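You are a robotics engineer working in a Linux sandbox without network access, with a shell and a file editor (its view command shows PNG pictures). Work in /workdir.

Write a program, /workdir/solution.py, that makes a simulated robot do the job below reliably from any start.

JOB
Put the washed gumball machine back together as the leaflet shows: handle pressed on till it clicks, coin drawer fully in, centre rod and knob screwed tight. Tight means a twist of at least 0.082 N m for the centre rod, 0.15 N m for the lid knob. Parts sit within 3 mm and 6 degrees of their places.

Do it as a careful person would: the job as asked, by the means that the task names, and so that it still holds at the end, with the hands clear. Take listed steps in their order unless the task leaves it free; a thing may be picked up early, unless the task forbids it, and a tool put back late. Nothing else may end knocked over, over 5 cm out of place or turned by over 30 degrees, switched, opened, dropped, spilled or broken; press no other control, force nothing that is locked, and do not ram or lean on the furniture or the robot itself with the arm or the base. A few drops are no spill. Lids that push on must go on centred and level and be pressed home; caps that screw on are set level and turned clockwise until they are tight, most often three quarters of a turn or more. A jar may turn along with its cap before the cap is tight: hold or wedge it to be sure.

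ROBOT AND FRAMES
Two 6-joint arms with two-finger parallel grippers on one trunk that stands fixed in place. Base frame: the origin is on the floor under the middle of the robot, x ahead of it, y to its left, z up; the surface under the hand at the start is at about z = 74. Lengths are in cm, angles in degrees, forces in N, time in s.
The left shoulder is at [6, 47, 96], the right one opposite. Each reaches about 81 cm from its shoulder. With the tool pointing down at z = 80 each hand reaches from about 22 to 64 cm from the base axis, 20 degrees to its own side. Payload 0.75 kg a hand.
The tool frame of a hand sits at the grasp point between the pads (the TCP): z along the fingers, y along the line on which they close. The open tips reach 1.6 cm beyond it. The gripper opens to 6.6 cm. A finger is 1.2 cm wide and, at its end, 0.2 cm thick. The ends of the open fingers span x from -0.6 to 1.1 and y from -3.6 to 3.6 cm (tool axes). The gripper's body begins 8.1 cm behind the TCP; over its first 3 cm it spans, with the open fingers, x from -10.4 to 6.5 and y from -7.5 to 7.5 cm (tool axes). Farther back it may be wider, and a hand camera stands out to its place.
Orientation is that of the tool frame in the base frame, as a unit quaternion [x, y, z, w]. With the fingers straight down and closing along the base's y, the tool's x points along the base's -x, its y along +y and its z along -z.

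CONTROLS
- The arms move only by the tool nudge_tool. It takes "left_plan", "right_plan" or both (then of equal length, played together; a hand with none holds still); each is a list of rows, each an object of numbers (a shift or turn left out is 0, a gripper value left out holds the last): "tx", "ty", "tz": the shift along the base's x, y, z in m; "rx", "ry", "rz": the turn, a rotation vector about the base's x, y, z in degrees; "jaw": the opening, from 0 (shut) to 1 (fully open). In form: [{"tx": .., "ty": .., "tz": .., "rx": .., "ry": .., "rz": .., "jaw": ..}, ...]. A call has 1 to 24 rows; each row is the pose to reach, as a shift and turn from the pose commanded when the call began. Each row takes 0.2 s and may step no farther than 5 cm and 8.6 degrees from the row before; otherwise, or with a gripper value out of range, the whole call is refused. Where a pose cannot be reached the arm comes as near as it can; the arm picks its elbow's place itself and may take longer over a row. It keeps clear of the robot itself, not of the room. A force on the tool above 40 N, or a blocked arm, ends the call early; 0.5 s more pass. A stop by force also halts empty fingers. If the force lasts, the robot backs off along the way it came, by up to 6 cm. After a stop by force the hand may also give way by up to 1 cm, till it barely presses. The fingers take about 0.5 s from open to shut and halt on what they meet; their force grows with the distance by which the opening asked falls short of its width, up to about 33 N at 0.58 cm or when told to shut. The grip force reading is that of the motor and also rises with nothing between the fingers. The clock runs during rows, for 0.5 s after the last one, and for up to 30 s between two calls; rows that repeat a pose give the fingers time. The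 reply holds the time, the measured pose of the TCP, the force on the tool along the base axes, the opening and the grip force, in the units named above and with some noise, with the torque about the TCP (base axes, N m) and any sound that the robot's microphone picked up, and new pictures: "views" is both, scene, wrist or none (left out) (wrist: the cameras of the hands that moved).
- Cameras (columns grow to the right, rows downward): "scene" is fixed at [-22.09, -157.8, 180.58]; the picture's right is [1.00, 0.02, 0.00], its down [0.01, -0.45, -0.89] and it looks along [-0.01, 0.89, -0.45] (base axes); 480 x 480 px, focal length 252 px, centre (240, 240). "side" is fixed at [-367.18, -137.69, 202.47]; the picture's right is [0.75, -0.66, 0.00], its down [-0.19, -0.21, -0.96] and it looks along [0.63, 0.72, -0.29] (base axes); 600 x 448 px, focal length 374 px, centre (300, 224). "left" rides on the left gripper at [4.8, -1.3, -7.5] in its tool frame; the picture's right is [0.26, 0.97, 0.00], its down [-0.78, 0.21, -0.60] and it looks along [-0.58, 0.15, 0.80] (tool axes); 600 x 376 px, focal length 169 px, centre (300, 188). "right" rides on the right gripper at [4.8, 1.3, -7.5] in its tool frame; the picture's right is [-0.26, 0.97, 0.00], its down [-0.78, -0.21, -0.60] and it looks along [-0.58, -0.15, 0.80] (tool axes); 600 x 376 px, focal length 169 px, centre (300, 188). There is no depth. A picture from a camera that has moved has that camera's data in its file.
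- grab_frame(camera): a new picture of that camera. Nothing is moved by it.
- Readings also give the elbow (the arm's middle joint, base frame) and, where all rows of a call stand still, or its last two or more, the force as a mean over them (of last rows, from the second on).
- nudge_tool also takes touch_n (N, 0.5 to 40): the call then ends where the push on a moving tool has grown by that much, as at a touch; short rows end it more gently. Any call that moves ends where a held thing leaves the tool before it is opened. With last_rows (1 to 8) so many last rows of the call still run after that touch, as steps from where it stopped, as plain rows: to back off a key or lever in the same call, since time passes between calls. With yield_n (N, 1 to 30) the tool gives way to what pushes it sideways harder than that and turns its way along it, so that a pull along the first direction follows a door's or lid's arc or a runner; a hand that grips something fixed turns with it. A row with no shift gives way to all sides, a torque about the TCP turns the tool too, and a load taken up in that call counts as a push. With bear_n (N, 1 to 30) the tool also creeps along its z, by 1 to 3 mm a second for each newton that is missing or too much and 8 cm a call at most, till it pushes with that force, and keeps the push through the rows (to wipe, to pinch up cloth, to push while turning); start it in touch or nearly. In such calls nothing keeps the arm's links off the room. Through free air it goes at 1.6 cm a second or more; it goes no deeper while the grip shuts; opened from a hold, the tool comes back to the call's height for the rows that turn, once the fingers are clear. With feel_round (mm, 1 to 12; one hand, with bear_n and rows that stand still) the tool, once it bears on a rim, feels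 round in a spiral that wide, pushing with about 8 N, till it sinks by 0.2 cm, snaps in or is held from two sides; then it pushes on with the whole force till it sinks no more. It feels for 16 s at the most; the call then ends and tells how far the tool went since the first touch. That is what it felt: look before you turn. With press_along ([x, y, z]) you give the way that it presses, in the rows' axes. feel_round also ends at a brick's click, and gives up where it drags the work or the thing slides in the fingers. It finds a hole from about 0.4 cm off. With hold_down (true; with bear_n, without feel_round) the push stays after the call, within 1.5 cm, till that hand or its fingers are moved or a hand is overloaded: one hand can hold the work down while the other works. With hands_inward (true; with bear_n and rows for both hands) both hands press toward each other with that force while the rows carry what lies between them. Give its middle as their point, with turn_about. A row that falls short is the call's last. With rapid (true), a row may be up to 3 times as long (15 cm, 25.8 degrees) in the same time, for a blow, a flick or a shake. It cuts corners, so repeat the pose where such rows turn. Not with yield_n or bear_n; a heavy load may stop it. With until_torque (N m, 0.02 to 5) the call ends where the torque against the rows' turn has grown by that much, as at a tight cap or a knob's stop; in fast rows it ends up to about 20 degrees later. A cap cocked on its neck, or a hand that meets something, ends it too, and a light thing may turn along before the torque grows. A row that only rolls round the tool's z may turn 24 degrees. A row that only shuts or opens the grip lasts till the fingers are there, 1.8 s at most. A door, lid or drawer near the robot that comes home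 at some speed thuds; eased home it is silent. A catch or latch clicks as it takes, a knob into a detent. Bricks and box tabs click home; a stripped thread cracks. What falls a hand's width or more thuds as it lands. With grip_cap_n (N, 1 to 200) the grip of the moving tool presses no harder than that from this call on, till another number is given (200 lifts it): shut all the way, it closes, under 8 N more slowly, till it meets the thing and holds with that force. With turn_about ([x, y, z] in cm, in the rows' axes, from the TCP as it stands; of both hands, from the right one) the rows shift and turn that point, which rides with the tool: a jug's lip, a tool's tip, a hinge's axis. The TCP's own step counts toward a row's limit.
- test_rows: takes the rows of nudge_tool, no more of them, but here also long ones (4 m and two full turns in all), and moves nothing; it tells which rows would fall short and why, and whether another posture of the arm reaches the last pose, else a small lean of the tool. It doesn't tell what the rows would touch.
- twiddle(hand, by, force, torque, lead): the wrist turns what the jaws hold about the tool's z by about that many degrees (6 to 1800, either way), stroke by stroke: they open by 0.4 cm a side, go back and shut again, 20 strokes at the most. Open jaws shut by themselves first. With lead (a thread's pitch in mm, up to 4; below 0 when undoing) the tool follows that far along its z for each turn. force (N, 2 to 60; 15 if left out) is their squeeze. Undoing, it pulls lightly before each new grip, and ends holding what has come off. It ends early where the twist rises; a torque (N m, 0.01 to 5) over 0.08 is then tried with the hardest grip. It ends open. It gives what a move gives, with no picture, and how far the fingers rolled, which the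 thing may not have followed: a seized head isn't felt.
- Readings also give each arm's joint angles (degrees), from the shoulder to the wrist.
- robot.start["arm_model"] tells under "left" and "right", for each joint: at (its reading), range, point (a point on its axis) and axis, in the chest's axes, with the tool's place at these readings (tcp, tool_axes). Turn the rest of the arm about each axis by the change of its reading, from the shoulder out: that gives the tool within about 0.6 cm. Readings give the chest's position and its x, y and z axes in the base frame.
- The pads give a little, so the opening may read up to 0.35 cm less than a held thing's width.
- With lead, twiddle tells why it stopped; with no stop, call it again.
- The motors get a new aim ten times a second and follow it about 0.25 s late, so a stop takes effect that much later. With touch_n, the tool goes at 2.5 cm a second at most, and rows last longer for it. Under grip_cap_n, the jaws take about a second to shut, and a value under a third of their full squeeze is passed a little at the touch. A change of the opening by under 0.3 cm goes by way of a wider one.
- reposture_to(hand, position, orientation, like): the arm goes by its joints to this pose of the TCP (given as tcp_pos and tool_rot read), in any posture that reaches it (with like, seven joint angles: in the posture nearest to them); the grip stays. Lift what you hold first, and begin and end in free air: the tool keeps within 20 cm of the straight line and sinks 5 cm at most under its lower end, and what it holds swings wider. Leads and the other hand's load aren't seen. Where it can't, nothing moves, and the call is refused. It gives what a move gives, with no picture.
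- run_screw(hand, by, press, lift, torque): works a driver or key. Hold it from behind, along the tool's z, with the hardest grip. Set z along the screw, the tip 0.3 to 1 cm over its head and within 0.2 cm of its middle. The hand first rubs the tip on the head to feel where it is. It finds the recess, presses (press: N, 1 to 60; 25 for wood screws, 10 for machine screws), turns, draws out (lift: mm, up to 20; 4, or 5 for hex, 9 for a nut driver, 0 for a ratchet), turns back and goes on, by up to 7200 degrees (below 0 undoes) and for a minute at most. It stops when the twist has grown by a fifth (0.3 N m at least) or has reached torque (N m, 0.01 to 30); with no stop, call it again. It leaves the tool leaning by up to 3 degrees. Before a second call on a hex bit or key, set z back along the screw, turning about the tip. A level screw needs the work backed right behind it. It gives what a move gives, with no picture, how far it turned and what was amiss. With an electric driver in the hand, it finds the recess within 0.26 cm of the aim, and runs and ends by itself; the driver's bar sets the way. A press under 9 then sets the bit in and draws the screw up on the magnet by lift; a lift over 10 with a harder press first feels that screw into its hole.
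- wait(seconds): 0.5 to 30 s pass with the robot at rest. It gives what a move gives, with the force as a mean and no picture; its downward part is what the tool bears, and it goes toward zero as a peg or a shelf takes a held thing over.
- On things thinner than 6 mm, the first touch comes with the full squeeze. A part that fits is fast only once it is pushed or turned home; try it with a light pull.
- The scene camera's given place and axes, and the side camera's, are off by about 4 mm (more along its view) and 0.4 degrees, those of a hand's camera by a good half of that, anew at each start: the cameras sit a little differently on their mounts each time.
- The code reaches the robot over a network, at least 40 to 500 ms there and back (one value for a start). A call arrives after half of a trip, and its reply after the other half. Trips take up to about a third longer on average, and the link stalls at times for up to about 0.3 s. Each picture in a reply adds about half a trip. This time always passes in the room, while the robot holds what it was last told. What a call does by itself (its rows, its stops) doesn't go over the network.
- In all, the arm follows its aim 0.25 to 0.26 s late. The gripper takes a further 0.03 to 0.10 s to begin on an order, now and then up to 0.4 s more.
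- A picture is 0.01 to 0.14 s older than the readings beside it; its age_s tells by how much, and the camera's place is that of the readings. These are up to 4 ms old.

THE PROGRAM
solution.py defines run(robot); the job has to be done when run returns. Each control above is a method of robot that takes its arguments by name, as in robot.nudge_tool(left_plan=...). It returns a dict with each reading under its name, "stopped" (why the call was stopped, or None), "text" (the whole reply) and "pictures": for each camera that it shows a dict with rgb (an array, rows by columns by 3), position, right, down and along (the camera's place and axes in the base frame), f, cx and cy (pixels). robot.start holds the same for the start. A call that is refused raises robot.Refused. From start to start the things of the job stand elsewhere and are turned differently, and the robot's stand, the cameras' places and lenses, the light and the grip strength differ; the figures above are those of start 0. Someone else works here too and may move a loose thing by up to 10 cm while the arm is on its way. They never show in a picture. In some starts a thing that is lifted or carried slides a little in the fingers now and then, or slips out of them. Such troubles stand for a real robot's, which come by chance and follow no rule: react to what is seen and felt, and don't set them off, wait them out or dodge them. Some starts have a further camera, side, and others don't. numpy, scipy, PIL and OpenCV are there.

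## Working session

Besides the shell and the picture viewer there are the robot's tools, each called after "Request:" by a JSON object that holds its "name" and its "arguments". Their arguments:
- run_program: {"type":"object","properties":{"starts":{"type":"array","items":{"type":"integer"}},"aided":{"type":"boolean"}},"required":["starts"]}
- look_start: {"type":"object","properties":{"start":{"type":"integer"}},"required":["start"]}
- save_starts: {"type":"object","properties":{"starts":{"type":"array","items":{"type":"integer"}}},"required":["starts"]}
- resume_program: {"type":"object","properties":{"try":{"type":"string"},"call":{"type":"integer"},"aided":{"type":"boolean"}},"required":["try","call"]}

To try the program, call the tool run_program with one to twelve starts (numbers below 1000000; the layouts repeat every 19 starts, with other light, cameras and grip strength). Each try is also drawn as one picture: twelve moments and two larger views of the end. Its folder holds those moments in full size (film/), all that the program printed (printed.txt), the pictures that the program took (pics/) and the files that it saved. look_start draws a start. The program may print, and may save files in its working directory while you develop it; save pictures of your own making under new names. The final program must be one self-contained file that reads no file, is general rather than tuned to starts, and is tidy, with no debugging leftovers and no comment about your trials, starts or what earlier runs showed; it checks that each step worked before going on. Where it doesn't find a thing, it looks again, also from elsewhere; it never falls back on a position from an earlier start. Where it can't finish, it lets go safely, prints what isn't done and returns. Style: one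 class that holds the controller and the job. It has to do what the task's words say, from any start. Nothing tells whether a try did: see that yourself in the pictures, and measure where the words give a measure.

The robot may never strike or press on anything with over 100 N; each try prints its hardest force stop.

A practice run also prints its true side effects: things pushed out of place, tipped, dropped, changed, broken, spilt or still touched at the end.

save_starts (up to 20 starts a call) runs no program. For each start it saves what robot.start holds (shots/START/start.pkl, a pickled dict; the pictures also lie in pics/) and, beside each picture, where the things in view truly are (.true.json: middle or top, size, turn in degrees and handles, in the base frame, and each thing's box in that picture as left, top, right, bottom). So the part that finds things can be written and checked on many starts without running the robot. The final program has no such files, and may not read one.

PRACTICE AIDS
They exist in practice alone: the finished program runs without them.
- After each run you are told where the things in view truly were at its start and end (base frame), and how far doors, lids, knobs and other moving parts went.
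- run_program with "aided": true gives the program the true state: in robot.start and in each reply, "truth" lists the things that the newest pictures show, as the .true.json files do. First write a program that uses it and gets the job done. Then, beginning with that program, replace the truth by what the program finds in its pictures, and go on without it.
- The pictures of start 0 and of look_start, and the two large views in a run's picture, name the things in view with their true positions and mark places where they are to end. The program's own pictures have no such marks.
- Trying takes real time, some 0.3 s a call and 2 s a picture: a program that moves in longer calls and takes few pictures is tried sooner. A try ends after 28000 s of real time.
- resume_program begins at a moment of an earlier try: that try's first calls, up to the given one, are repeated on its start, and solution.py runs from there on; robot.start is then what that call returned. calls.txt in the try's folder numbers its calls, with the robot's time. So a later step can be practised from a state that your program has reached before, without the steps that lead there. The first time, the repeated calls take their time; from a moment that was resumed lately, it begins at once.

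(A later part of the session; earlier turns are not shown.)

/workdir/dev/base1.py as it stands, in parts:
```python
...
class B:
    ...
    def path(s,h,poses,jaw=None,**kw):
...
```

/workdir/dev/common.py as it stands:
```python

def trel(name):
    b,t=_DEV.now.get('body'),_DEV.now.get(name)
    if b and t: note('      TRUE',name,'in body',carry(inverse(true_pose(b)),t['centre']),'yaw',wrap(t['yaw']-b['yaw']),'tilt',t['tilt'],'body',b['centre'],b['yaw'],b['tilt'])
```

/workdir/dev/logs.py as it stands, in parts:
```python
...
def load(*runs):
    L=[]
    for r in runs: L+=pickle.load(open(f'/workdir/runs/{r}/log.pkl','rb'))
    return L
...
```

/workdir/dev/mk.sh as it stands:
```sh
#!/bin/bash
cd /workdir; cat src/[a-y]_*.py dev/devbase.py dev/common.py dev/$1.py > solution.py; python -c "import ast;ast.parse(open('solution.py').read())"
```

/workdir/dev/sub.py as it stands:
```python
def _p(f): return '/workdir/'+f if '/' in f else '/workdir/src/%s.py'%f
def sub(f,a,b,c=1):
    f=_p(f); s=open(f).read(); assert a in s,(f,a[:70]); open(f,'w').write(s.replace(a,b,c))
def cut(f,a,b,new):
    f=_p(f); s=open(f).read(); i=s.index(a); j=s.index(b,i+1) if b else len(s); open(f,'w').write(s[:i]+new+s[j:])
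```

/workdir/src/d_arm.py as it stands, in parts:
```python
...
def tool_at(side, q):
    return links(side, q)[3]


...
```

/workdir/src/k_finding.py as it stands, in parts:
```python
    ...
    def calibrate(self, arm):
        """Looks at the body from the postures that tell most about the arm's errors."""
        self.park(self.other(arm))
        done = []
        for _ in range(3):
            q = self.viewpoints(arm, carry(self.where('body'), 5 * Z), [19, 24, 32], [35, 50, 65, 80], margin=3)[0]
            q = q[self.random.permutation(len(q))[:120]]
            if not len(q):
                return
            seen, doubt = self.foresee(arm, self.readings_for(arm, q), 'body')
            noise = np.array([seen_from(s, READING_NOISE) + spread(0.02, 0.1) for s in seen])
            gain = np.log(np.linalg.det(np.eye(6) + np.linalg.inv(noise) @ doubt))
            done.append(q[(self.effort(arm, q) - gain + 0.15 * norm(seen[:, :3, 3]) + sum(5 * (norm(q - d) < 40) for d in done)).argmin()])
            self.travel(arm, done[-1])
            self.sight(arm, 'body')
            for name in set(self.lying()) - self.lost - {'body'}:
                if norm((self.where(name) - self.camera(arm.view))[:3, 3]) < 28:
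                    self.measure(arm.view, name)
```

```bash
cd /workdir; for s in 12; do echo == $s; grep -v -E "head pan|   fit |offset|examine|FIND|gaps" runs/043_start$s/notes.txt | cut -c1-150 | head -84; done
```

```text
== 12
[156 c50 p18] TEST globe [1, 4]
[156 c50 p18] MOVE globe 4.39 [48.17  6.87] up [0.   1.   0.03]
[156 c50 p18]   take globe left lean 30.00 cost 4.39
[196 c61 p20]     gap 0.30 of 0.30
[219 c72 p23] setup the globe is not where it was
[230 c77 p24]   identify globe True lie [2] [49.53 17.16] 175.49 views [23] cpu 6.71
[265 c88 p28]   identify globe True lie [2] [49.57 16.97] 174.73 views [24, 25, 26, 27] cpu 11.80
[265 c88 p28]   found [49.19 12.23 80.94] 174.73
[265 c88 p28]    truth globe [49.3, 16.8, 80.1] yaw -178.00 tilt 100 [70.5, 89.7]
[265 c88 p28]   take globe left lean 230.00 cost 20.19
[292 c97 p30]     gap 0.33 of 0.30
[312 c104 p31] setup the globe slipped out of the fingers
[323 c110 p32]   identify globe False lie [4] [51.2   7.72] 1.08 views [31] cpu 16.73
[348 c113 p33]   identify globe False lie [4] [51.17  7.73] 33.35 views [31, 32] cpu 7.02
[368 c117 p34]   identify globe False lie [4] [51.15  7.88] 116.08 views [31, 32, 33] cpu 10.59
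[392 c121 p35]   identify globe False lie [4] [51.1   7.64] -176.90 views [31, 32, 33, 34] cpu 10.52
[420 c129 p39]   identify globe False lie [4] [51.23  7.88] 58.09 views [35, 36, 37, 38] cpu 10.76
[420 c129 p39]   found [51.2   7.84 83.56] 0.00
[420 c129 p39]    truth globe [50.9, 7.8, 79.0] yaw -54.00 tilt 180 [74.0, 84.0]
[420 c129 p39] MOVE globe 5.84 [44.77 -7.73] up [0.   1.   0.03]
[420 c129 p39]   take globe left lean 220.00 cost 5.84
[462 c137 p41]     gap 0.37 of 0.30
[484 c148 p44] TROUBLE the globe is not where it was lose < lose < sight < put_down < move
[501 c155 p45]   identify globe True lie [3] [ 47.73 -16.53] -17.50 views [44] cpu 6.82
[534 c165 p49]   identify globe True lie [3] [ 47.58 -16.72] -15.33 views [45, 46, 47, 48] cpu 11.50
[534 c165 p49]   found [ 48.59 -12.82  82.23] -15.33
[534 c165 p49]    truth globe [47.1, -16.8, 80.0] yaw 25.00 tilt 122 [69.9, 90.1]
[534 c165 p49] MOVE globe 8.15 [ 44.81 -17.71] up [0. 0. 1.]
[534 c165 p49]   take globe right lean 54.00 cost 8.15
[567 c173 p51]     gap 0.41 of 0.30
[592 c184 p54]    truth globe [45.3, -17.9, 79.0] yaw 28.00 tilt 0 [74.0, 84.0]
[592 c184 p54] END globe
[592 c184 p54]    truth globe [45.3, -17.9, 79.0] yaw 28.00 tilt 0 [74.0, 84.0]
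[592 c184 p54] TEST globe [2]
[592 c184 p54]   take globe right lean 30.00 cost 4.27
[618 c191 p56]     gap 0.46 of 0.30
[634 c197 p57] setup the globe slipped out of the fingers
[646 c203 p58]   identify globe False lie [2] [ 31.56 -22.52] 28.57 views [57] cpu 12.88
[664 c205 p59]   identify globe True lie [2] [ 31.34 -22.65] 30.48 views [57, 58] cpu 20.75
[710 c215 p63]   identify globe True lie [2] [ 31.02 -22.8 ] 30.65 views [59, 60, 61, 62] cpu 21.71
[710 c215 p63]   found [ 28.55 -18.74  80.94] 30.65
[710 c215 p63]    truth globe [30.4, -22.6, 80.1] yaw 39.00 tilt 100 [70.5, 89.7]
[710 c215 p63] MOVE globe 4.96 [ 35.17 -20.46] up [0. 0. 1.]
[710 c215 p63]   take globe right lean 30.00 cost 4.96
[753 c223 p65]     gap 0.40 of 0.30
[775 c234 p68]    truth globe [34.7, -20.4, 79.0] yaw -19.00 tilt 0 [74.0, 84.0]
[775 c234 p68] END globe
[775 c234 p68]    truth globe [34.7, -20.4, 79.0] yaw -19.00 tilt 0 [74.0, 84.0]
[775 c234 p68] TEST globe [0]
[775 c234 p68]   take globe right lean 0.00 cost 2.96
[804 c242 p70]     gap 0.38 of 0.30
[818 c248 p71] setup the globe slipped out of the fingers
[828 c254 p72]   identify globe False
[844 c256 p73]   identify globe False lie [1] [28.78 -1.42] -122.60 views [71, 72] cpu 13.69
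[865 c259 p74]   identify globe False lie [2] [29.69 -1.75] 64.20 views [71, 72, 73] cpu 14.53
[883 c261 p75]   identify globe False lie [1] [30.24 -1.97] -91.73 views [71, 72, 73, 74] cpu 8.83
[909 c269 p79]   identify globe False lie [4] [30.21 -1.71] 2.28 views [75, 76, 77, 78] cpu 9.16
[909 c269 p79]   found [30.16 -1.71 83.62] 0.00
[909 c269 p79]    truth globe [23.6, -4.2, 79.1] yaw -25.00 tilt 155 [71.5, 86.7]
[909 c269 p79] MOVE globe 4.99 [ 35.18 -18.04] up [0.   1.   0.03]
[909 c269 p79]   take globe right lean 220.00 cost 4.99
[932 c271 p80] TROUBLE the globe is not where it was lose < lose < sight < take < take
[941 c276 p81]   identify globe False lie [4] [24.73 -3.67] 85.18 views [80] cpu 11.46
[962 c279 p82]   identify globe False lie [1] [21.51 16.08] -89.92 views [80, 81] cpu 18.32
[987 c282 p83]   identify globe False lie [1] [21.42 16.02] -89.88 views [80, 81, 82] cpu 22.49
[1013 c284 p84]   identify globe False lie [3] [21.18 16.13] 93.09 views [80, 81, 82, 83] cpu 23.41
[1056 c293 p88]   identify globe False lie [3] [21.18 16.13] 93.09 views [84, 85, 86, 87] cpu 10.62
[1056 c293 p88]   found [17.16 15.86 82.28] 93.09
[1056 c293 p88]    truth globe [23.6, -4.2, 79.1] yaw -25.00 tilt 155 [71.5, 86.7]
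[1056 c293 p88] MOVE globe 10.51 [48.9   7.62] up [0. 0. 1.]
[1056 c293 p88]   take globe left lean 54.00 cost 10.51
[1076 c296 p89] TROUBLE the globe is not where it was lose < lose < sight < take < take
[1096 c304 p90]   found [ 63.78 -18.79  73.7 ] 71.26
[1096 c304 p90]    truth body [63.7, -18.8, 78.5] yaw 71.00 tilt 0 [74.0, 83.0]
[1109 c308 p91]   identify globe True lie [1] [21.41 16.14] -89.99 views [89, 90] cpu 11.49
[1142 c317 p95]   identify globe False lie [1] [21.41 16.14] -89.99 views [91, 92, 93, 94] cpu 11.77
[1142 c317 p95]   found [26.39 16.19 79.78] -89.99
[1142 c317 p95]    truth globe [23.6, -4.2, 79.1] yaw -25.00 tilt 155 [71.5, 86.8]
[1142 c317 p95] MOVE globe 5.99 [ 41.19 -10.47] up [0.   1.   0.03]
[1142 c317 p95]   take globe left lean 130.00 cost 5.99
[1173 c320 p96] TROUBLE the globe is not where it was lose < lose < sight < take < take
[1183 c325 p97]   identify globe False lie [1] [21.41 22.27] -90.02 views [96] cpu 13.34
[1199 c327 p98]   identify globe True lie [2] [19.82 26.6 ] -89.99 views [96, 97] cpu 12.45
[1231 c335 p102]   identify globe False lie [2] [19.82 26.6 ] -89.99 views [98, 99, 100, 101] cpu 11.38
```

```bash
cd /workdir; export OMP_NUM_THREADS=1; python - <<'E'
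import sys,pickle
sys.path.insert(0,'/workdir')
import solution as S
from solution import *
import __main__
for k in dir(S): setattr(__main__,k,getattr(S,k)) if not k.startswith('__') else 0
d=pickle.load(open('/workdir/runs/043_start15/log.pkl','rb'))
for w in d['wr']:
    if 48<=w['call']<=86:
        T=tool_at(w['side'],w['read'])
        print(w['call'],w['side'][0],w['ok'],'read',w['read'].round(0),'goal',w['rows'][-1].round(0),'tcp',T[:3,3].round(0),'F',w['F'],len(w['rows']))
E
grep -n "def leeway" -B12 -A8 src/d_arm.py; sed -n 60,133p src/g_core.py
```

```text
49 l True read [ 45.  59.  43.  26.  29. 133.] goal [ 45.  57.  41.  25.  30. 134.] tcp [55. -8. 89.] F [0.0, -0.5, -2.3] 26
51 l True read [ 53.  61.  36. -11.  35.  67.] goal [ 53.  59.  35. -11.  35.  68.] tcp [ 52. -10.  89.] F [18.2, -23.7, -0.2] 21
53 l False read [ 52.  61.  36. -10.  35.  15.] goal [ 52.  58.  36.  -7.  34. -75.] tcp [ 53. -10.  89.] F [10.5, -13.3, 1.6] 27
55 l False read [ 52.  61.  36.  -9.  35. -17.] goal [ 52.  58.  36.  -7.  34. -75.] tcp [ 53. -10.  89.] F [2.0, -1.1, -0.1] 19
57 l False read [ 52.  60.  37.  -9.  35. -22.] goal [ 52.  58.  36.  -7.  34. -75.] tcp [ 53. -10.  89.] F [7.4, -8.5, 0.4] 14
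59 l True read [ 52.  60.  37.  -9.  35. -21.] goal [ 52.  59.  36.  -9.  35. -22.] tcp [ 53. -10.  89.] F [17.3, -22.3, -1.3] 4
60 l True read [ 52.  60.  37.  -9.  35. -21.] goal [ 52.  59.  36.  -9.  35. -22.] tcp [ 53. -10.  89.] F [11.3, -15.7, 1.4] 3
61 l False read [ 52.  59.  39.  -9.  34. -21.] goal [ 52.  50.  50. -11.  30. -19.] tcp [ 53. -10.  89.] F [-21.2, 26.6, 0.7] 8
64 l True read [  4. -34. 104.   2.  91.  -2.] goal [  4. -35. 104.   2.  91.  -2.] tcp [ 29.  45. 116.] F [2.2, -2.4, -1.1] 27
65 r True read [19. 35. 64. 30. 55. 33.] goal [20. 33. 64. 30. 55. 33.] tcp [ 60. -19.  97.] F [14.5, 4.5, 4.7] 19
67 r True read [ 30.  31.  69. -28.  56. 165.] goal [ 30.  29.  69. -28.  56. 164.] tcp [ 60. -25.  97.] F [12.5, 6.5, 2.3] 22
69 r True read [ 24.  32.  59.  -1.  77. 102.] goal [ 24.  31.  57.  -1.  77. 102.] tcp [ 56. -24.  98.] F [-6.2, -2.7, -4.3] 14
71 r True read [  6. -35. 105.  -2.  89.   2.] goal [  6. -35. 104.  -2.  89.   2.] tcp [ 29. -45. 116.] F [-1.9, 1.9, -6.4] 18
73 l True read [ 52.  61.  34.  -8.  36. -74.] goal [ 52.  58.  36.  -7.  35. -75.] tcp [ 53. -10.  89.] F [-12.7, 16.2, -3.8] 27
76 l False read [ 52.  60.  35.  -6.  37. -73.] goal [ 44.  45.  48.  17.  45. -39.] tcp [ 53. -10.  90.] F [-19.6, 26.1, 0.4] 15
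78 l True read [ 44.  46.  49.  17.  44. -40.] goal [ 44.  45.  48.  17.  45. -39.] tcp [52. -4. 95.] F [12.1, -11.0, 0.9] 14
80 l True read [37. 47. 52. 42. 45. -5.] goal [37. 46. 51. 43. 45. -5.] tcp [54. -2. 94.] F [7.0, -4.9, -0.3] 15
82 l True read [  4. -34. 104.   2.  90.  -2.] goal [  4. -34. 104.   2.  91.  -3.] tcp [ 29.  45. 115.] F [1.0, -2.7, -1.1] 23
84 r True read [ 56.  33. 104. -87.  53. -10.] goal [ 56.  32. 104. -87.  54.  -9.] tcp [ 47. -15.  87.] F [4.7, 6.9, -2.3] 26
86 r True read [ 48.  25.  98. -59.  43.  46.] goal [ 48.  24.  98. -59.  43.  45.] tcp [ 49. -16.  90.] F [6.1, 7.8, -1.5] 19
42-                               s * np.degrees(np.arctan2(f * m[..., 1, 2], f * m[..., 0, 2])),
43-                               f * np.degrees(np.arccos(np.clip(m[..., 2, 2], -1, 1))),
44-                               s * np.degrees(np.arctan2(f * m[..., 2, 1], -f * m[..., 2, 0]))], -1) for f in (1, -1)])
45-
46-
47-def posture_near(side, tool, q):
48-    both = postures(side, tool)
49-    both = q + wrap(both - q)
50-    first = np.abs(both[0] - q).sum(-1) < np.abs(both[1] - q).sum(-1)
51-    return np.where(first[..., None], both[0], both[1])
52-
53-
54:def leeway(q):
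55-    """How far the joints are from their limits, a stretched elbow and a straight wrist; negative if out of reach."""
56-    room = np.minimum(np.minimum(q - LOWEST, HIGHEST - q).min(-1), np.minimum(q[..., 2] - 22, np.abs(q[..., 4]) - 10))
57-    return np.nan_to_num(room, nan=-99)
58-
59-
60-def road(a, b):
61-    """Corners of the way between two postures. The wrist passes its straight position while the other joints rest."""
62-    if a[4] * b[4] >= 0:
    def command(self, control, arm, **arguments):
        """Calls a control that moves the arm by itself, after which its aim is known only roughly."""
        self.take_readings(getattr(self.robot, control)(**arguments))
        arm.aim, arm.aim_known = arm.read, False
        if arm.held and ('left the tool' in (self.reply['stopped'] or '') or arm.gap < min(0.12, arm.held_gap - 0.25)):
            self.lose_hold(arm)

    def lose_hold(self, arm):
        name, arm.held, arm.job = arm.held, None, None
        self.new_spot(name, self.tool(arm) @ arm.hold)
        self.lose(name, 'slipped out of the fingers')

    def lose(self, name, why):
        """Ends the step; the part has to be found again."""
        self.lost |= {name, 'rest'} if name == 'rod' else {name}
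        self.views = []
        raise RuntimeError('the %s %s' % (PARTS[name].title, why))

    def send(self, arm, aims, gap=None, turn_limit=8.3, **options):
        """Rows that aim the joints at these readings. Tells whether they ran to their end."""
        corners = np.r_[[arm.aim], aims]
        poses = tool_at(arm.side, corners)
        steps = step_between(poses[:-1], poses[1:])
        turns = np.maximum(norm(steps[:, 3:]), np.abs(np.diff(corners, axis=0)).max(1))
        pieces = np.maximum(norm(steps[:, :3]) / 4.8, turns / turn_limit).astype(int) + 1
        aims = np.concatenate([np.linspace(a, b, n + 1)[1:] for a, b, n in zip(corners, aims, pieces)])
        for rows in np.array_split(aims, -(-len(aims) // 24)):
            origin, poses = tool_at(arm.side, arm.aim), tool_at(arm.side, rows)
            steps = np.c_[(poses[:, :3, 3] - origin[:3, 3]) / 100, rotvec(poses @ inverse(origin))]
            plan = [dict(zip(('tx', 'ty', 'tz', 'rx', 'ry', 'rz'), step.tolist())) for step in steps]
            if gap is not None:
                plan[0]['jaw'], gap = float(np.clip(gap / OPEN, 0, 1)), None
            known = arm.aim_known
            self.command('nudge_tool', arm, **{arm.side + '_plan': plan}, **options)
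            if self.reply['stopped']:
                return False
            if 'out of reach' not in self.reply['text']:
                arm.aim, arm.aim_known = rows[-1], known
        return True

    def slack(self, arm, q):
        """By how much the joints' aim must differ from their readings for the arm to bear only itself."""
        return arm.friction[:, 0] + DROOP * gravity_loads(arm.side, q)

    def follow(self, arm, path, gap=None, free=True, force=(0, 0, 0)):
        """Moves through rows of joint angles, each aim leading by the friction that the joint has to overcome."""
        if not arm.aim_known:
            self.reposture(arm, self.angles(arm))
        readings, way, ways = self.readings_for(arm, path), np.zeros(6), []
        steps = np.diff(np.r_[[arm.read], readings], axis=0)
        for step, ahead in zip(steps, np.cumsum(steps[::-1], 0)[::-1]):
            way = np.where(np.abs(step) + np.abs(ahead) > 0.03, np.sign(step), way)
            ways.append(way)
        play = arm.friction[:, 1] + DRAG * np.abs(gravity_loads(arm.side, readings))
        push = lead_for(arm.side, readings[-1], force)
        aims = readings + self.slack(arm, readings) + np.array(ways) * play
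        rest = readings[-1] + self.slack(arm, readings[-1]) + push
        aims = np.r_[aims, aims[-1] + np.outer([0.33, 0.67, 1], push)] if push.any() else aims
        done = self.send(arm, np.r_[aims, aims[-1:], aims[-1:], [rest]], gap)
        if done and free and arm.aim_known:
            self.learn_friction(arm, way, readings[-1] - arm.read, np.abs(steps).sum(0))
            arm.aim_known = np.abs(readings[-1] - arm.read).max() < 1.5
        return done

    def learn_friction(self, arm, way, shortfall, distance):
        """Kalman step for the middle and half width of each joint's dead band."""
        doubt = arm.friction_doubt + np.diag([1, 0.3]) * (PLAY ** 2 * (0.01 + 0.08 * min(distance.max() / 20, 1)))[:, None, None]
        slope = np.stack([np.abs(way), way], 1)
        cross = (doubt @ slope[..., None])[..., 0]
        gain = cross / (dot(slope, cross) + 0.13 ** 2 + (0.1 * min(distance.max() / 10, 1)) ** 2)[:, None]
        arm.friction += gain * np.clip(shortfall, -0.6, 0.6)[:, None]
        arm.friction = np.c_[np.clip(arm.friction[:, 0], -1.3, 1.3), np.clip(arm.friction[:, 1], 0.2 * PLAY, 2 * PLAY)]
        arm.friction_doubt = doubt - gain[:, :, None] * cross[:, None]
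```

```bash
cd /workdir; export OMP_NUM_THREADS=1; python - <<'E'
exec(open('/workdir/dev/sub.py').read())
sub('k_finding',"q = q[self.random.permutation(len(q))[:120]]","q = self.random.permutation(q[q[:, 2] > 42])[:120]  # a stretched arm's friction reads as a great force")
E
dev/mk.sh xw; rm -rf runs/042_*/pics runs/043_*/pics runs/039_*/pics runs/04[01]_*/pics; df -h /workdir | tail -1
```

```text
/dev/vda        252G  3.2G   79G   4% /
```

Request:
{"name": "run_program", "arguments": {"starts": [98,17,7,3,18,99,100,101,103,104,105,106], "aided": true}}

```text
start 98: the program ran to its end; ended at 1618 s after 796 calls; force stops 0; side effects: none; picture: runs/044_start98/film.png
truly, at the start (base frame, cm): gumball machine body middle [58.3, -2.9, 78.5], turned 112.0 degrees; coin drawer middle [28.8, -11.1, 75.3], turned -115.0 degrees; gumball chute middle [45.0, 11.4, 75.7], turned -28.0 degrees; coin plate middle [28.5, 6.0, 74.8], turned 90.0 degrees; dispensing wheel middle [33.1, 16.6, 75.0], turned 86.0 degrees; baffle plate middle [49.2, -32.0, 74.7], turned 53.0 degrees; globe ring middle [60.1, 39.3, 74.8], turned 108.0 degrees; gumball globe middle [58.5, 16.1, 79.0], turned 136.0 degrees; globe lid middle [35.2, 34.7, 75.1], turned -46.0 degrees; turning handle middle [37.1, -13.6, 75.2], turned -69.0 degrees; centre rod middle [47.2, -18.8, 81.9], turned -100.0 degrees; lid knob middle [34.3, -26.8, 74.9], turned -132.0 degrees; rod rest middle [47.2, -18.8, 75.5], turned -100.0 degrees
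truly, at the end (base frame, cm): gumball machine body middle [33.2, -7.1, 78.5], turned 147.0 degrees; coin drawer middle [29.5, -5.2, 75.9], turned 147.0 degrees; gumball chute middle [36.8, -1.6, 76.3], turned 147.0 degrees; coin plate middle [36.5, -2.1, 80.4], turned 147.0 degrees; dispensing wheel middle [33.0, -7.5, 81.2], turned 148.0 degrees; baffle plate middle [33.1, -7.4, 82.9], turned -33.0 degrees; globe ring middle [33.0, -7.4, 83.4], turned -4.0 degrees; gumball globe middle [33.0, -7.4, 88.3], turned 166.0 degrees; globe lid middle [33.1, -7.4, 93.7], turned 161.0 degrees; turning handle middle [37.0, -1.2, 79.5], turned 147.0 degrees; centre rod middle [33.0, -7.5, 88.6], turned 71.0 degrees; lid knob middle [33.0, -7.5, 95.8], turned -57.0 degrees

start 17: the program ran to its end; ended at 1612 s after 774 calls; force stops 2, the hardest at 40 N; side effects: none; picture: runs/044_start17/film.png
truly, at the start (base frame, cm): gumball machine body middle [67.2, -11.8, 78.5], turned 47.0 degrees; coin drawer middle [61.9, -47.8, 75.3], turned 180.0 degrees; gumball chute middle [52.5, -19.6, 75.7], turned 118.0 degrees; coin plate middle [34.3, -26.5, 74.8], turned -156.0 degrees; dispensing wheel middle [46.8, 5.7, 75.0], turned 75.0 degrees; baffle plate middle [48.0, -34.2, 74.7], turned 24.0 degrees; globe ring middle [54.1, 28.2, 74.8], turned 111.0 degrees; gumball globe middle [61.9, 8.9, 79.0], turned -103.0 degrees; globe lid middle [35.8, 22.0, 75.1], turned -46.0 degrees; turning handle middle [45.9, -18.3, 75.2], turned 36.0 degrees; centre rod middle [61.2, -35.0, 81.9], turned -72.0 degrees; lid knob middle [32.9, -4.6, 74.9], turned 26.0 degrees; rod rest middle [61.2, -35.0, 75.5], turned -72.0 degrees
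truly, at the end (base frame, cm): gumball machine body middle [45.0, -8.9, 78.5], turned -111.0 degrees; coin drawer middle [44.0, -12.6, 75.9], turned -111.0 degrees; gumball chute middle [38.8, -6.5, 76.3], turned -111.0 degrees; coin plate middle [39.3, -6.7, 80.4], turned -111.0 degrees; dispensing wheel middle [45.3, -9.1, 81.2], turned 130.0 degrees; baffle plate middle [45.4, -9.0, 82.9], turned -112.0 degrees; globe ring middle [45.3, -9.0, 83.4], turned 19.0 degrees; gumball globe middle [45.3, -9.0, 88.3], turned -152.0 degrees; globe lid middle [45.2, -9.0, 93.7], turned 25.0 degrees; turning handle middle [38.4, -6.4, 79.5], turned -111.0 degrees; centre rod middle [45.3, -9.0, 88.6], turned 101.0 degrees; lid knob middle [45.3, -9.0, 95.8], turned 41.0 degrees; folded teal t-shirt middle [42.1, 54.0, 77.1], turned -89.0 degrees; folded teal t-shirt middle [42.0, 53.2, 75.0], turned -91.0 degrees

start 7: the program ran to its end; ended at 1606 s after 732 calls; force stops 0; side effects: none; picture: runs/044_start7/film.png
truly, at the start (base frame, cm): gumball machine body middle [64.7, -9.7, 78.5], turned 76.0 degrees; coin drawer middle [41.4, -18.8, 75.3], turned -89.0 degrees; gumball chute middle [46.7, -4.0, 75.7], turned 61.0 degrees; coin plate middle [38.2, 0.0, 74.8], turned 108.0 degrees; dispensing wheel middle [35.1, 15.4, 75.0], turned -178.0 degrees; baffle plate middle [69.3, -38.7, 74.7], turned 28.0 degrees; globe ring middle [61.9, 29.8, 74.8], turned -124.0 degrees; gumball globe middle [57.3, 9.2, 79.0], turned -166.0 degrees; globe lid middle [40.3, 31.4, 75.1], turned -34.0 degrees; turning handle middle [33.7, -19.0, 75.2], turned 156.0 degrees; centre rod middle [61.5, -22.5, 81.9], turned -75.0 degrees; lid knob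 middle [53.6, -16.3, 74.9], turned 85.0 degrees
truly, at the end (base frame, cm): gumball machine body middle [33.7, -4.8, 78.5], turned -105.0 degrees; coin drawer middle [33.1, -8.7, 75.9], turned -105.0 degrees; dispensing wheel middle [34.0, -5.0, 81.2], turned -105.0 degrees; baffle plate middle [34.1, -4.9, 82.9], turned 75.0 degrees; globe ring middle [34.0, -5.0, 83.4], turned 170.0 degrees; gumball globe middle [34.0, -5.0, 88.3], turned 149.0 degrees; globe lid middle [34.0, -5.0, 93.7], turned 41.0 degrees; centre rod middle [34.1, -4.9, 88.6], turned 92.0 degrees; lid knob middle [34.1, -4.9, 95.8], turned 49.0 degrees; folded teal t-shirt middle [42.1, 59.0, 77.1], turned -89.0 degrees; folded teal t-shirt middle [42.0, 58.2, 75.0], turned -91.0 degrees
T808 the baffle plate was missed

start 3: the program ran to its end; ended at 1721 s after 777 calls; force stops 0; side effects: none; picture: runs/044_start3/film.png
truly, at the start (base frame, cm): gumball machine body middle [58.3, -2.9, 78.5], turned 112.0 degrees; coin drawer middle [28.8, -11.1, 75.3], turned -115.0 degrees; gumball chute middle [45.0, 11.5, 75.7], turned -28.0 degrees; coin plate middle [28.5, 6.0, 74.8], turned 90.0 degrees; dispensing wheel middle [33.1, 16.6, 75.0], turned 86.0 degrees; baffle plate middle [49.2, -32.0, 74.7], turned 53.0 degrees; globe ring middle [60.1, 39.3, 74.8], turned 108.0 degrees; gumball globe middle [58.5, 16.1, 79.0], turned 136.0 degrees; globe lid middle [35.2, 34.7, 75.1], turned -46.0 degrees; turning handle middle [37.1, -13.6, 75.2], turned -69.0 degrees; centre rod middle [47.2, -18.8, 81.9], turned -100.0 degrees; lid knob middle [34.3, -26.8, 74.9], turned -132.0 degrees; rod rest middle [47.2, -18.8, 75.5], turned -100.0 degrees
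truly, at the end (base frame, cm): gumball machine body middle [39.7, -4.5, 78.5], turned 154.0 degrees; coin plate middle [42.4, 0.8, 80.4], turned 154.0 degrees; dispensing wheel middle [39.5, -4.9, 81.2], turned 154.0 degrees; baffle plate middle [39.6, -4.8, 82.9], turned -26.0 degrees; globe ring middle [39.4, -4.9, 83.4], turned 82.0 degrees; gumball globe middle [39.4, -4.9, 88.3], turned 44.0 degrees; globe lid middle [39.4, -4.9, 93.7], turned 162.0 degrees; turning handle middle [42.8, 1.8, 79.5], turned 154.0 degrees; centre rod middle [39.5, -4.9, 88.6], turned 63.0 degrees; lid knob middle [39.5, -4.9, 95.8], turned -18.0 degrees
T431 something has been moved
T871 the baffle plate slipped out of the fingers

start 18: the program ran to its end; ended at 1555 s after 754 calls; force stops 0; side effects: none; picture: runs/044_start18/film.png
truly, at the start (base frame, cm): gumball machine body middle [63.0, -9.7, 78.5], turned 97.0 degrees; coin drawer middle [49.4, -14.4, 75.3], turned -62.0 degrees; gumball chute middle [65.8, 35.5, 75.7], turned 163.0 degrees; coin plate middle [40.8, -18.8, 74.8], turned -93.0 degrees; dispensing wheel middle [39.3, 12.2, 75.0], turned -115.0 degrees; baffle plate middle [61.5, -40.8, 74.7], turned -27.0 degrees; globe ring middle [50.6, 37.8, 74.8], turned -37.0 degrees; gumball globe middle [60.3, 12.3, 79.0], turned -17.0 degrees; globe lid middle [34.3, 32.3, 75.1], turned -179.0 degrees; turning handle middle [37.0, -36.6, 75.2], turned 102.0 degrees; centre rod middle [52.8, -26.8, 81.9], turned -114.0 degrees; lid knob middle [47.1, 0.6, 74.9], turned 131.0 degrees; rod rest middle [52.8, -26.8, 75.5], turned -114.0 degrees
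truly, at the end (base frame, cm): gumball machine body middle [34.4, -7.7, 78.5], turned 38.0 degrees; coin drawer middle [37.3, -4.9, 75.9], turned 38.0 degrees; gumball chute middle [38.5, -12.9, 76.3], turned 38.0 degrees; coin plate middle [38.1, -12.4, 80.4], turned 38.0 degrees; dispensing wheel middle [34.1, -7.4, 81.2], turned -82.0 degrees; baffle plate middle [34.1, -7.3, 82.9], turned 37.0 degrees; globe ring middle [34.1, -7.4, 83.4], turned -138.0 degrees; gumball globe middle [34.1, -7.4, 88.3], turned -62.0 degrees; globe lid middle [34.1, -7.4, 93.7], turned 43.0 degrees; turning handle middle [38.7, -13.3, 79.5], turned -142.0 degrees; centre rod middle [34.1, -7.4, 88.6], turned 55.0 degrees; lid knob middle [34.1, -7.4, 95.8], turned -33.0 degrees

start 99: the program ran to its end; ended at 1831 s after 793 calls; force stops 0; side effects: none; picture: runs/044_start99/film.png
truly, at the start (base frame, cm): gumball machine body middle [27.2, 0.5, 78.5], turned -161.0 degrees; coin drawer middle [33.1, 16.5, 75.3], turned 70.0 degrees; gumball chute middle [44.2, 41.3, 75.7], turned 118.0 degrees; coin plate middle [34.4, -26.1, 74.8], turned 55.0 degrees; dispensing wheel middle [38.9, 55.2, 75.0], turned -83.0 degrees; baffle plate middle [52.8, -27.8, 74.7], turned 163.0 degrees; globe ring middle [65.7, 36.8, 74.8], turned -76.0 degrees; gumball globe middle [48.2, 23.5, 79.0], turned 57.0 degrees; globe lid middle [30.5, 38.3, 75.1], turned -163.0 degrees; turning handle middle [42.7, 2.9, 75.2], turned 167.0 degrees; centre rod middle [40.3, -16.9, 81.9], turned -69.0 degrees; lid knob middle [47.6, -16.9, 74.9], turned -110.0 degrees; rod rest middle [40.3, -16.9, 75.5], turned -69.0 degrees
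truly, at the end (base frame, cm): gumball machine body middle [27.9, 5.1, 78.5], turned 37.0 degrees; coin plate middle [31.4, 0.2, 80.4], turned 37.0 degrees; dispensing wheel middle [27.6, 5.4, 81.2], turned 37.0 degrees; baffle plate middle [27.6, 5.3, 82.9], turned -143.0 degrees; globe ring middle [27.6, 5.4, 83.4], turned -98.0 degrees; gumball globe middle [27.6, 5.4, 88.3], turned -129.0 degrees; globe lid middle [27.5, 5.4, 93.7], turned -65.0 degrees; turning handle middle [32.1, -0.6, 79.5], turned 37.0 degrees; lid knob middle [27.6, 5.4, 95.8], turned 143.0 degrees

start 100: the program ran to its end; ended at 1448 s after 717 calls; force stops 0; side effects: none; picture: runs/044_start100/film.png
truly, at the start (base frame, cm): gumball machine body middle [45.8, -15.0, 78.5], turned -55.0 degrees; coin drawer middle [40.5, -33.9, 75.3], turned -99.0 degrees; gumball chute middle [60.3, 17.6, 75.7], turned 134.0 degrees; coin plate middle [33.2, -20.6, 74.8], turned 99.0 degrees; dispensing wheel middle [42.2, 6.5, 75.0], turned -4.0 degrees; baffle plate middle [69.2, -45.0, 74.7], turned 177.0 degrees; gumball globe middle [57.5, 5.9, 79.0], turned 173.0 degrees; globe lid middle [36.5, 20.6, 75.1], turned -120.0 degrees; turning handle middle [39.0, -43.3, 75.2], turned -104.0 degrees; centre rod middle [66.4, -22.1, 81.9], turned -74.0 degrees; lid knob middle [52.5, -48.3, 74.9], turned 160.0 degrees; rod rest middle [66.4, -22.1, 75.5], turned -74.0 degrees
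truly, at the end (base frame, cm): gumball machine body middle [34.5, -7.7, 78.5], turned 26.0 degrees; coin drawer middle [37.9, -5.5, 75.9], turned 26.0 degrees; gumball chute middle [37.4, -13.6, 76.3], turned 26.0 degrees; coin plate middle [37.1, -13.1, 80.4], turned 26.0 degrees; dispensing wheel middle [34.3, -7.4, 81.2], turned 26.0 degrees; baffle plate middle [34.3, -7.4, 82.9], turned -154.0 degrees; globe ring middle [34.3, -7.3, 83.4], turned 63.0 degrees; gumball globe middle [34.3, -7.3, 88.3], turned 139.0 degrees; globe lid middle [34.3, -7.3, 93.7], turned 107.0 degrees; turning handle middle [37.6, -14.0, 79.5], turned 26.0 degrees; centre rod middle [34.3, -7.3, 88.6], turned 39.0 degrees; lid knob middle [34.3, -7.3, 95.8], turned 158.0 degrees; folded teal t-shirt middle [42.1, 54.0, 77.1], turned -89.0 degrees; folded teal t-shirt middle [42.0, 53.2, 75.0], turned -91.0 degrees
T176 the coin drawer is not where it was

start 101: the program ran to its end; ended at 1704 s after 890 calls; force stops 0; side effects: none; picture: runs/044_start101/film.png
truly, at the start (base frame, cm): gumball machine body middle [47.1, -11.0, 78.5], turned -65.0 degrees; coin drawer middle [69.5, -30.7, 75.3], turned -117.0 degrees; gumball chute middle [34.0, -12.7, 75.7], turned -85.0 degrees; coin plate middle [60.4, -19.3, 74.8], turned -10.0 degrees; dispensing wheel middle [38.8, 7.0, 75.0], turned -7.0 degrees; baffle plate middle [43.2, -42.2, 74.7], turned 164.0 degrees; globe ring middle [55.4, 32.0, 74.8], turned -165.0 degrees; gumball globe middle [61.3, 13.0, 79.0], turned 155.0 degrees; globe lid middle [36.9, 26.1, 75.1], turned -109.0 degrees; turning handle middle [46.7, -28.3, 75.2], turned -150.0 degrees; centre rod middle [55.3, -28.4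, 81.9], turned -77.0 degrees; lid knob middle [38.0, -25.4, 74.9], turned 124.0 degrees; rod rest middle [55.3, -28.4, 75.5], turned -77.0 degrees
truly, at the end (base frame, cm): gumball machine body middle [33.9, -7.7, 78.5], turned -96.0 degrees; coin drawer middle [33.9, -11.6, 75.9], turned -95.0 degrees; coin plate middle [27.9, -7.1, 80.4], turned -96.0 degrees; dispensing wheel middle [34.3, -7.8, 81.2], turned 24.0 degrees; baffle plate middle [34.3, -7.7, 82.9], turned 84.0 degrees; globe ring middle [34.3, -7.7, 83.4], turned 100.0 degrees; gumball globe middle [34.3, -7.8, 88.3], turned 118.0 degrees; globe lid middle [34.3, -7.8, 93.7], turned -24.0 degrees; centre rod middle [34.3, -7.7, 88.6], turned 12.0 degrees; lid knob middle [34.3, -7.7, 95.8], turned -47.0 degrees; folded teal t-shirt middle [42.1, 54.0, 77.1], turned -89.0 degrees; folded teal t-shirt middle [42.0, 53.2, 75.0], turned -91.0 degrees
T794 the handle does not go in
T940 the dispensing wheel is not where it was

start 103: the program ran to its end; ended at 1465 s after 723 calls; force stops 0; side effects: none; picture: runs/044_start103/film.png
truly, at the start (base frame, cm): gumball machine body middle [52.4, -10.8, 78.5], turned -97.0 degrees; gumball chute middle [37.6, 10.9, 75.7], turned -22.0 degrees; coin plate middle [38.3, -7.7, 74.8], turned 154.0 degrees; dispensing wheel middle [52.5, 10.5, 75.0], turned -81.0 degrees; baffle plate middle [57.5, -42.8, 74.7], turned 176.0 degrees; globe ring middle [59.5, 31.5, 74.8], turned -114.0 degrees; gumball globe middle [74.1, 12.0, 79.0], turned 180.0 degrees; globe lid middle [45.4, 23.0, 75.1], turned -82.0 degrees; turning handle middle [52.2, -31.2, 75.2], turned -173.0 degrees; lid knob middle [40.8, -44.7, 74.9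], turned 115.0 degrees
truly, at the end (base frame, cm): gumball machine body middle [38.0, -9.6, 78.5], turned -128.0 degrees; coin drawer middle [36.0, -13.0, 75.9], turned -128.0 degrees; dispensing wheel middle [38.3, -9.9, 81.2], turned -128.0 degrees; baffle plate middle [38.3, -9.8, 82.9], turned -127.0 degrees; globe ring middle [38.2, -9.8, 83.4], turned 177.0 degrees; gumball globe middle [38.2, -9.8, 88.3], turned 114.0 degrees; globe lid middle [38.2, -9.8, 93.7], turned 164.0 degrees; centre rod middle [38.3, -9.9, 88.6], turned 21.0 degrees; lid knob middle [38.3, -9.9, 95.8], turned -115.0 degrees

start 104: the program ran to its end; ended at 1369 s after 655 calls; force stops 0; side effects: none; picture: runs/044_start104/film.png
truly, at the start (base frame, cm): gumball machine body middle [51.8, -14.8, 78.5], turned 20.0 degrees; coin drawer middle [30.9, -14.7, 75.3], turned 174.0 degrees; gumball chute middle [36.0, 2.1, 75.7], turned -116.0 degrees; coin plate middle [39.4, -49.0, 74.8], turned -129.0 degrees; dispensing wheel middle [29.0, 13.2, 75.0], turned -31.0 degrees; baffle plate middle [27.5, -39.3, 74.7], turned 106.0 degrees; globe ring middle [57.0, 18.4, 74.8], turned -18.0 degrees; gumball globe middle [58.8, 0.9, 79.0], turned 92.0 degrees; globe lid middle [36.7, 27.5, 75.1], turned -97.0 degrees; turning handle middle [27.3, -0.1, 75.2], turned 73.0 degrees; centre rod middle [37.9, -22.3, 81.9], turned -85.0 degrees; lid knob middle [51.4, -34.1, 74.9], turned 64.0 degrees; rod rest middle [37.9, -22.3, 75.5], turned -85.0 degrees
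truly, at the end (base frame, cm): gumball machine body middle [34.2, -5.0, 78.5], turned -130.0 degrees; coin plate middle [29.6, -1.2, 80.4], turned -130.0 degrees; dispensing wheel middle [34.5, -5.2, 81.2], turned 110.0 degrees; baffle plate middle [34.5, -5.2, 82.9], turned -128.0 degrees; globe ring middle [34.5, -5.2, 83.4], turned -44.0 degrees; gumball globe middle [34.5, -5.1, 88.3], turned 57.0 degrees; globe lid middle [34.5, -5.2, 93.7], turned 116.0 degrees; centre rod middle [34.5, -5.2, 88.6], turned 161.0 degrees; lid knob middle [34.5, -5.2, 95.8], turned 50.0 degrees; folded teal t-shirt middle [32.1, 54.0, 77.1], turned -89.0 degrees
T1000 the globe is not where it was

start 105: the program ran to its end; ended at 1561 s after 754 calls; force stops 0; side effects: none; picture: runs/044_start105/film.png
truly, at the start (base frame, cm): gumball machine body middle [39.9, -12.9, 78.5], turned -1.0 degrees; coin drawer middle [57.6, -1.3, 75.3], turned 68.0 degrees; gumball chute middle [40.8, 26.2, 75.7], turned 79.0 degrees; coin plate middle [37.2, -30.7, 74.8], turned 47.0 degrees; dispensing wheel middle [30.4, 15.1, 75.0], turned 22.0 degrees; baffle plate middle [52.7, -32.5, 74.7], turned -36.0 degrees; globe ring middle [64.5, 38.9, 74.8], turned 112.0 degrees; gumball globe middle [54.1, 20.5, 79.0], turned -44.0 degrees; globe lid middle [37.2, 40.0, 75.1], turned -18.0 degrees; turning handle middle [26.8, 5.2, 75.2], turned -157.0 degrees; centre rod middle [53.1, -20.1, 81.9], turned -81.0 degrees; lid knob middle [48.3, -1.9, 74.9], turned -130.0 degrees; rod rest middle [53.1, -20.1, 75.5], turned -81.0 degrees
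truly, at the end (base frame, cm): gumball machine body middle [30.9, -7.5, 78.5], turned 52.0 degrees; coin drawer middle [33.0, -4.2, 75.9], turned 52.0 degrees; gumball chute middle [36.1, -11.6, 76.3], turned 52.0 degrees; coin plate middle [35.7, -11.2, 80.4], turned 52.0 degrees; dispensing wheel middle [30.6, -7.3, 81.2], turned 171.0 degrees; baffle plate middle [30.6, -7.3, 82.9], turned 52.0 degrees; globe ring middle [30.5, -7.2, 83.4], turned 62.0 degrees; gumball globe middle [30.6, -7.2, 88.3], turned -36.0 degrees; globe lid middle [30.6, -7.2, 93.7], turned 37.0 degrees; turning handle middle [36.5, -11.8, 79.5], turned 52.0 degrees; centre rod middle [30.6, -7.3, 88.6], turned 18.0 degrees; lid knob middle [30.6, -7.3, 95.8], turned 158.0 degrees

start 106: the program ran to its end; ended at 557 s after 198 calls; force stops 1, the hardest at 40 N; side effects: none; picture: runs/044_start106/film.png
truly, at the start (base frame, cm): gumball machine body middle [43.6, -10.3, 78.5], turned -146.0 degrees; coin drawer middle [64.4, -5.8, 75.3], turned 158.0 degrees; gumball chute middle [31.4, 8.8, 75.7], turned 72.0 degrees; coin plate middle [36.2, -30.2, 74.8], turned -11.0 degrees; dispensing wheel middle [48.2, 22.3, 75.0], turned 91.0 degrees; baffle plate middle [51.6, -32.0, 74.7], turned -150.0 degrees; globe ring middle [67.8, 43.6, 74.8], turned 154.0 degrees; gumball globe middle [63.6, 10.2, 79.0], turned 24.0 degrees; globe lid middle [37.2, 39.4, 75.1], turned 166.0 degrees; turning handle middle [37.8, 3.9, 75.2], turned -99.0 degrees; centre rod middle [58.0, -19.2, 81.9], turned -85.0 degrees; lid knob middle [70.0, -23.9, 74.9], turned -84.0 degrees; rod rest middle [58.0, -19.2, 75.5], turned -85.0 degrees
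truly, at the end (base frame, cm): gumball machine body middle [36.1, -4.2, 78.5], turned 53.0 degrees; coin drawer middle [66.0, -5.4, 75.3], turned 150.0 degrees; gumball chute middle [31.4, 8.8, 75.7], turned 72.0 degrees; coin plate middle [36.2, -30.2, 74.8], turned -11.0 degrees; dispensing wheel middle [48.2, 22.3, 75.0], turned 91.0 degrees; baffle plate middle [51.6, -32.0, 74.7], turned -150.0 degrees; globe ring middle [67.8, 43.6, 74.8], turned 154.0 degrees; gumball globe middle [57.7, 7.4, 79.0], turned 26.0 degrees; globe lid middle [37.2, 39.4, 75.1], turned 166.0 degrees; turning handle middle [28.4, 3.4, 75.2], turned 153.0 degrees; centre rod middle [58.0, -19.2, 81.9], turned -85.0 degrees; folded teal t-shirt middle [42.1, 64.0, 77.1], turned -89.0 degrees
T315 the coin drawer was missed
T390 the coin drawer is out of reach
T432 the coin drawer is out of reach
T450 the coin drawer is out of reach
T460 the coin drawer is out of reach
T511 the coin drawer is out of reach
T529 the coin drawer is out of reach
T541 the coin drawer is out of reach
Not done: coin drawer, chute, coin plate, handle, dispensing wheel, baffle plate, centre rod, globe ring, globe, lid, lid knob
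```

```bash
cd /workdir; grep -v -E "head pan|offset|examine" runs/044_start106/notes.txt | awk -F'[ c]' '{t=substr($1,2)+0} t>150' | grep -v "fit body\|fit machine" | cut -c1-210 | head -70
```

```text
[154 c50 p20]    fit handle pic 19 score -1 weight 0.00 share 0.00 off [0. 0. 0. 0. 0. 0.] sd [0.2 0.2 0.1 0.3 0.3 0.8]
[167 c55 p22]    fit plate pic 21 score -1 weight 0.00 share 0.00 off [0. 0. 0. 0. 0. 0.] sd [0.1 0.1 0.1 0.3 0.3 0.6]
[167 c55 p22]    fit rod pic 21 score 0.73 weight 104.46 share 0.84 off [-0.03 -0.14 -0.03  0.04  0.07  4.07] sd [0.1 0.1 0.1 0.2 0.3 1.6]
[167 c55 p22]    fit baffle pic 21 score -1 weight 0.00 share 0.00 off [0. 0. 0. 0. 0. 0.] sd [0.2 0.1 0.1 0.2 0.3 0.5]
[167 c55 p22] INSTALL drawer
[167 c55 p22] DRAG right [ 36.  -10.5] 63.33 0.55
[167 c55 p22]   take body right lean 0.00 cost 0.55
[192 c66 p24]     gap 0.69 of 0.70
[232 c84 p30]   now [ 35.1  -10.29] 69.04
[232 c84 p30]    truth body [35.0, -10.2, 78.5] yaw 70.00 tilt 0 [74.0, 83.0]
[232 c84 p30] MOVE handle 16.41 [28.87  3.43] up [0. 0. 1.]
[232 c84 p30]   take handle left lean 10.00 cost 16.41
[247 c88 p31]    fit handle pic 30 score 0.72 weight 33.31 share 0.69 off [-0.07 -0.04 -0.1   0.01 -0.01 -0.04] sd [0.1 0.1 0.1 0.2 0.2 0.8]
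[250 c90 p32]    fit handle pic 31 score 0.84 weight 41.39 share 0.69 off [-0.02  0.02 -0.13  0.08 -0.06  0.02] sd [0.1 0.1 0.1 0.2 0.2 0.6]
[257 c94 p32]     gap 3.73 of 3.80
[259 c96 p33]    fit handle pic 32 score 0.89 weight 42.90 share 0.59 off [-0.02  0.05 -0.04  0.25  0.23  0.04] sd [0.  0.1 0.1 1.5 0.8 0.8]
[273 c100 p34]    fit handle pic 33 score 0.78 weight 42.90 share 0.59 off [ 0. -0. -0.  0.  0. -0.] sd [0. 0. 0. 0. 0. 0.]
[273 c100 p34]    fit handle pic 33 score 0.81 weight 42.03 share 0.58 off [-0.    0.01 -0.03  0.37  0.    0.  ] sd [0.  0.1 0.1 1.2 0.1 0.1]
[284 c106 p35]    fit handle pic 34 score 0.73 weight 33.30 share 0.68 off [-0.04 -0.02 -0.09  0.16  0.04  0.14] sd [0.6 0.6 0.1 0.3 0.3 5.7]
[284 c106 p35]    truth handle [28.4, 3.4, 75.2] yaw 153.00 tilt 0 [74.0, 76.4]
[284 c106 p35] MOVE drawer 19.57 [48.75  7.83] up [0. 0. 1.]
[284 c106 p35]   take drawer right lean -50.00 cost 19.57
[297 c110 p36]    fit drawer pic 35 score 0.61 weight 78.93 share 0.54 off [-0.17  0.16 -0.08  0.15 -0.22 -0.06] sd [0.2 0.2 0.2 0.5 0.5 0.6]
[297 c110 p36]    fit drawer pic 35 score 0.22 weight 76.66 share 0.54 off [ 0.15  0.4   0.38 -0.16 -0.05 -0.1 ] sd [0.2 0.2 0.2 0.5 0.5 0.6]
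[297 c110 p36]    fit drawer pic 35 score 0.34 weight 72.83 share 0.52 off [ 0.19 -0.31  0.03 -0.33 -0.2  -0.05] sd [0.2 0.2 0.2 0.5 0.5 0.6]
[297 c110 p36]    fit drawer pic 35 score 0.28 weight 93.61 share 0.71 off [ 0.14 -0.13 -0.05 -0.04 -0.34  0.12] sd [0.2 0.2 0.2 0.5 0.5 0.6]
[297 c110 p36]    fit drawer pic 35 score 0.60 weight 79.09 share 0.54 off [-0.16  0.17 -0.07  0.13 -0.08 -0.11] sd [0.1 0.1 0.1 0.3 0.3 0.4]
[300 c112 p37]    fit drawer pic 36 score 0.58 weight 82.74 share 0.49 off [-0.01  0.11 -0.04 -0.13 -0.48  0.08] sd [0.2 0.2 0.2 0.5 0.5 0.6]
[300 c112 p37]    fit drawer pic 36 score 0.27 weight 78.20 share 0.49 off [ 0.02  0.12 -0.13  0.16  0.57 -0.36] sd [0.2 0.2 0.2 0.5 0.5 0.6]
[300 c112 p37]    fit drawer pic 36 score 0.35 weight 70.54 share 0.46 off [-0.03 -0.15  0.06  0.16 -0.08  0.02] sd [0.2 0.2 0.2 0.5 0.5 0.6]
[300 c112 p37]    fit drawer pic 36 score 0.29 weight 89.32 share 0.56 off [-0.08  0.1   0.06 -0.33 -0.24  0.01] sd [0.2 0.2 0.2 0.5 0.5 0.6]
[300 c112 p37]    fit drawer pic 36 score 0.56 weight 82.81 share 0.49 off [-0.02  0.11 -0.03  0.01 -0.15 -0.06] sd [0.1 0.1 0.1 0.2 0.3 0.4]
[315 c120 p37]   gaps [0.02, 5.47]
[315 c120 p37] TROUBLE the coin drawer was missed lose < lose < take < take < pick
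[321 c123 p37] FIND drawer
[326 c125 p38]   identify drawer True lie [0] [66.51 -5.55] 149.70 views [37] cpu 5.70
[350 c133 p42]   identify drawer True lie [0] [66.47 -5.55] 149.71 views [38, 39, 40, 41] cpu 7.75
[350 c133 p42]   found [66.47 -5.55 73.85] 149.71
[350 c133 p42]    truth drawer [66.0, -5.4, 75.3] yaw 150.00 tilt 0 [74.0, 76.7]
[350 c133 p42] INSTALL drawer
[350 c133 p42] DRAG right [36.  -3.5] 54.04 0.18
[350 c133 p42]   take body right lean 0.00 cost 0.18
[378 c141 p44]     gap 0.66 of 0.70
[390 c149 p47]   now [36.22 -4.05] 52.99
[390 c149 p47]    truth body [36.1, -4.2, 78.5] yaw 53.00 tilt 0 [74.0, 83.0]
[390 c149 p47] MOVE drawer inf [0. 0.] up [0. 0. 1.]
[390 c149 p47] TROUBLE the coin drawer is out of reach move < move < fetch < fetch < bring_in
[397 c152 p47] FIND body
[400 c154 p48]   identify body True lie [0] [36.12 -4.22] 52.92 views [47] cpu 1.41
[400 c154 p48]   found [36.12 -4.22 73.84] 52.92
[400 c154 p48]    truth body [36.1, -4.2, 78.5] yaw 53.00 tilt 0 [74.0, 83.0]
[400 c154 p48] FIND drawer
[406 c156 p49]   identify drawer True lie [0] [66.47 -5.6 ] 149.58 views [47, 48] cpu 6.98
[432 c164 p53]   identify drawer True lie [0] [66.5  -5.57] 149.67 views [49, 50, 51, 52] cpu 7.76
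[432 c164 p53]   found [66.5  -5.57 73.84] 149.67
[432 c164 p53]    truth drawer [66.0, -5.4, 75.3] yaw 150.00 tilt 0 [74.0, 76.7]
[432 c164 p53] INSTALL drawer
[432 c164 p53] MOVE drawer inf [0. 0.] up [0. 0. 1.]
[432 c164 p53] TROUBLE the coin drawer is out of reach move < move < fetch < fetch < bring_in
[450 c167 p53] INSTALL drawer
[450 c167 p53] MOVE drawer inf [0. 0.] up [0. 0. 1.]
[450 c167 p53] TROUBLE the coin drawer is out of reach move < move < fetch < fetch < bring_in
[460 c170 p53] INSTALL drawer
[460 c170 p53] MOVE drawer inf [0. 0.] up [0. 0. 1.]
[460 c170 p53] TROUBLE the coin drawer is out of reach move < move < fetch < fetch < bring_in
[470 c173 p53] FIND body
[475 c175 p54]   identify body False lie [0] [36.13 -4.04] 52.79 views [53] cpu 1.42
[480 c177 p55]   identify body True lie [0] [36.11 -4.05] 52.88 views [53, 54] cpu 2.02
[480 c177 p55]   found [36.11 -4.05 73.84] 52.88
[480 c177 p55]    truth body [36.1, -4.2, 78.5] yaw 53.00 tilt 0 [74.0, 83.0]
```

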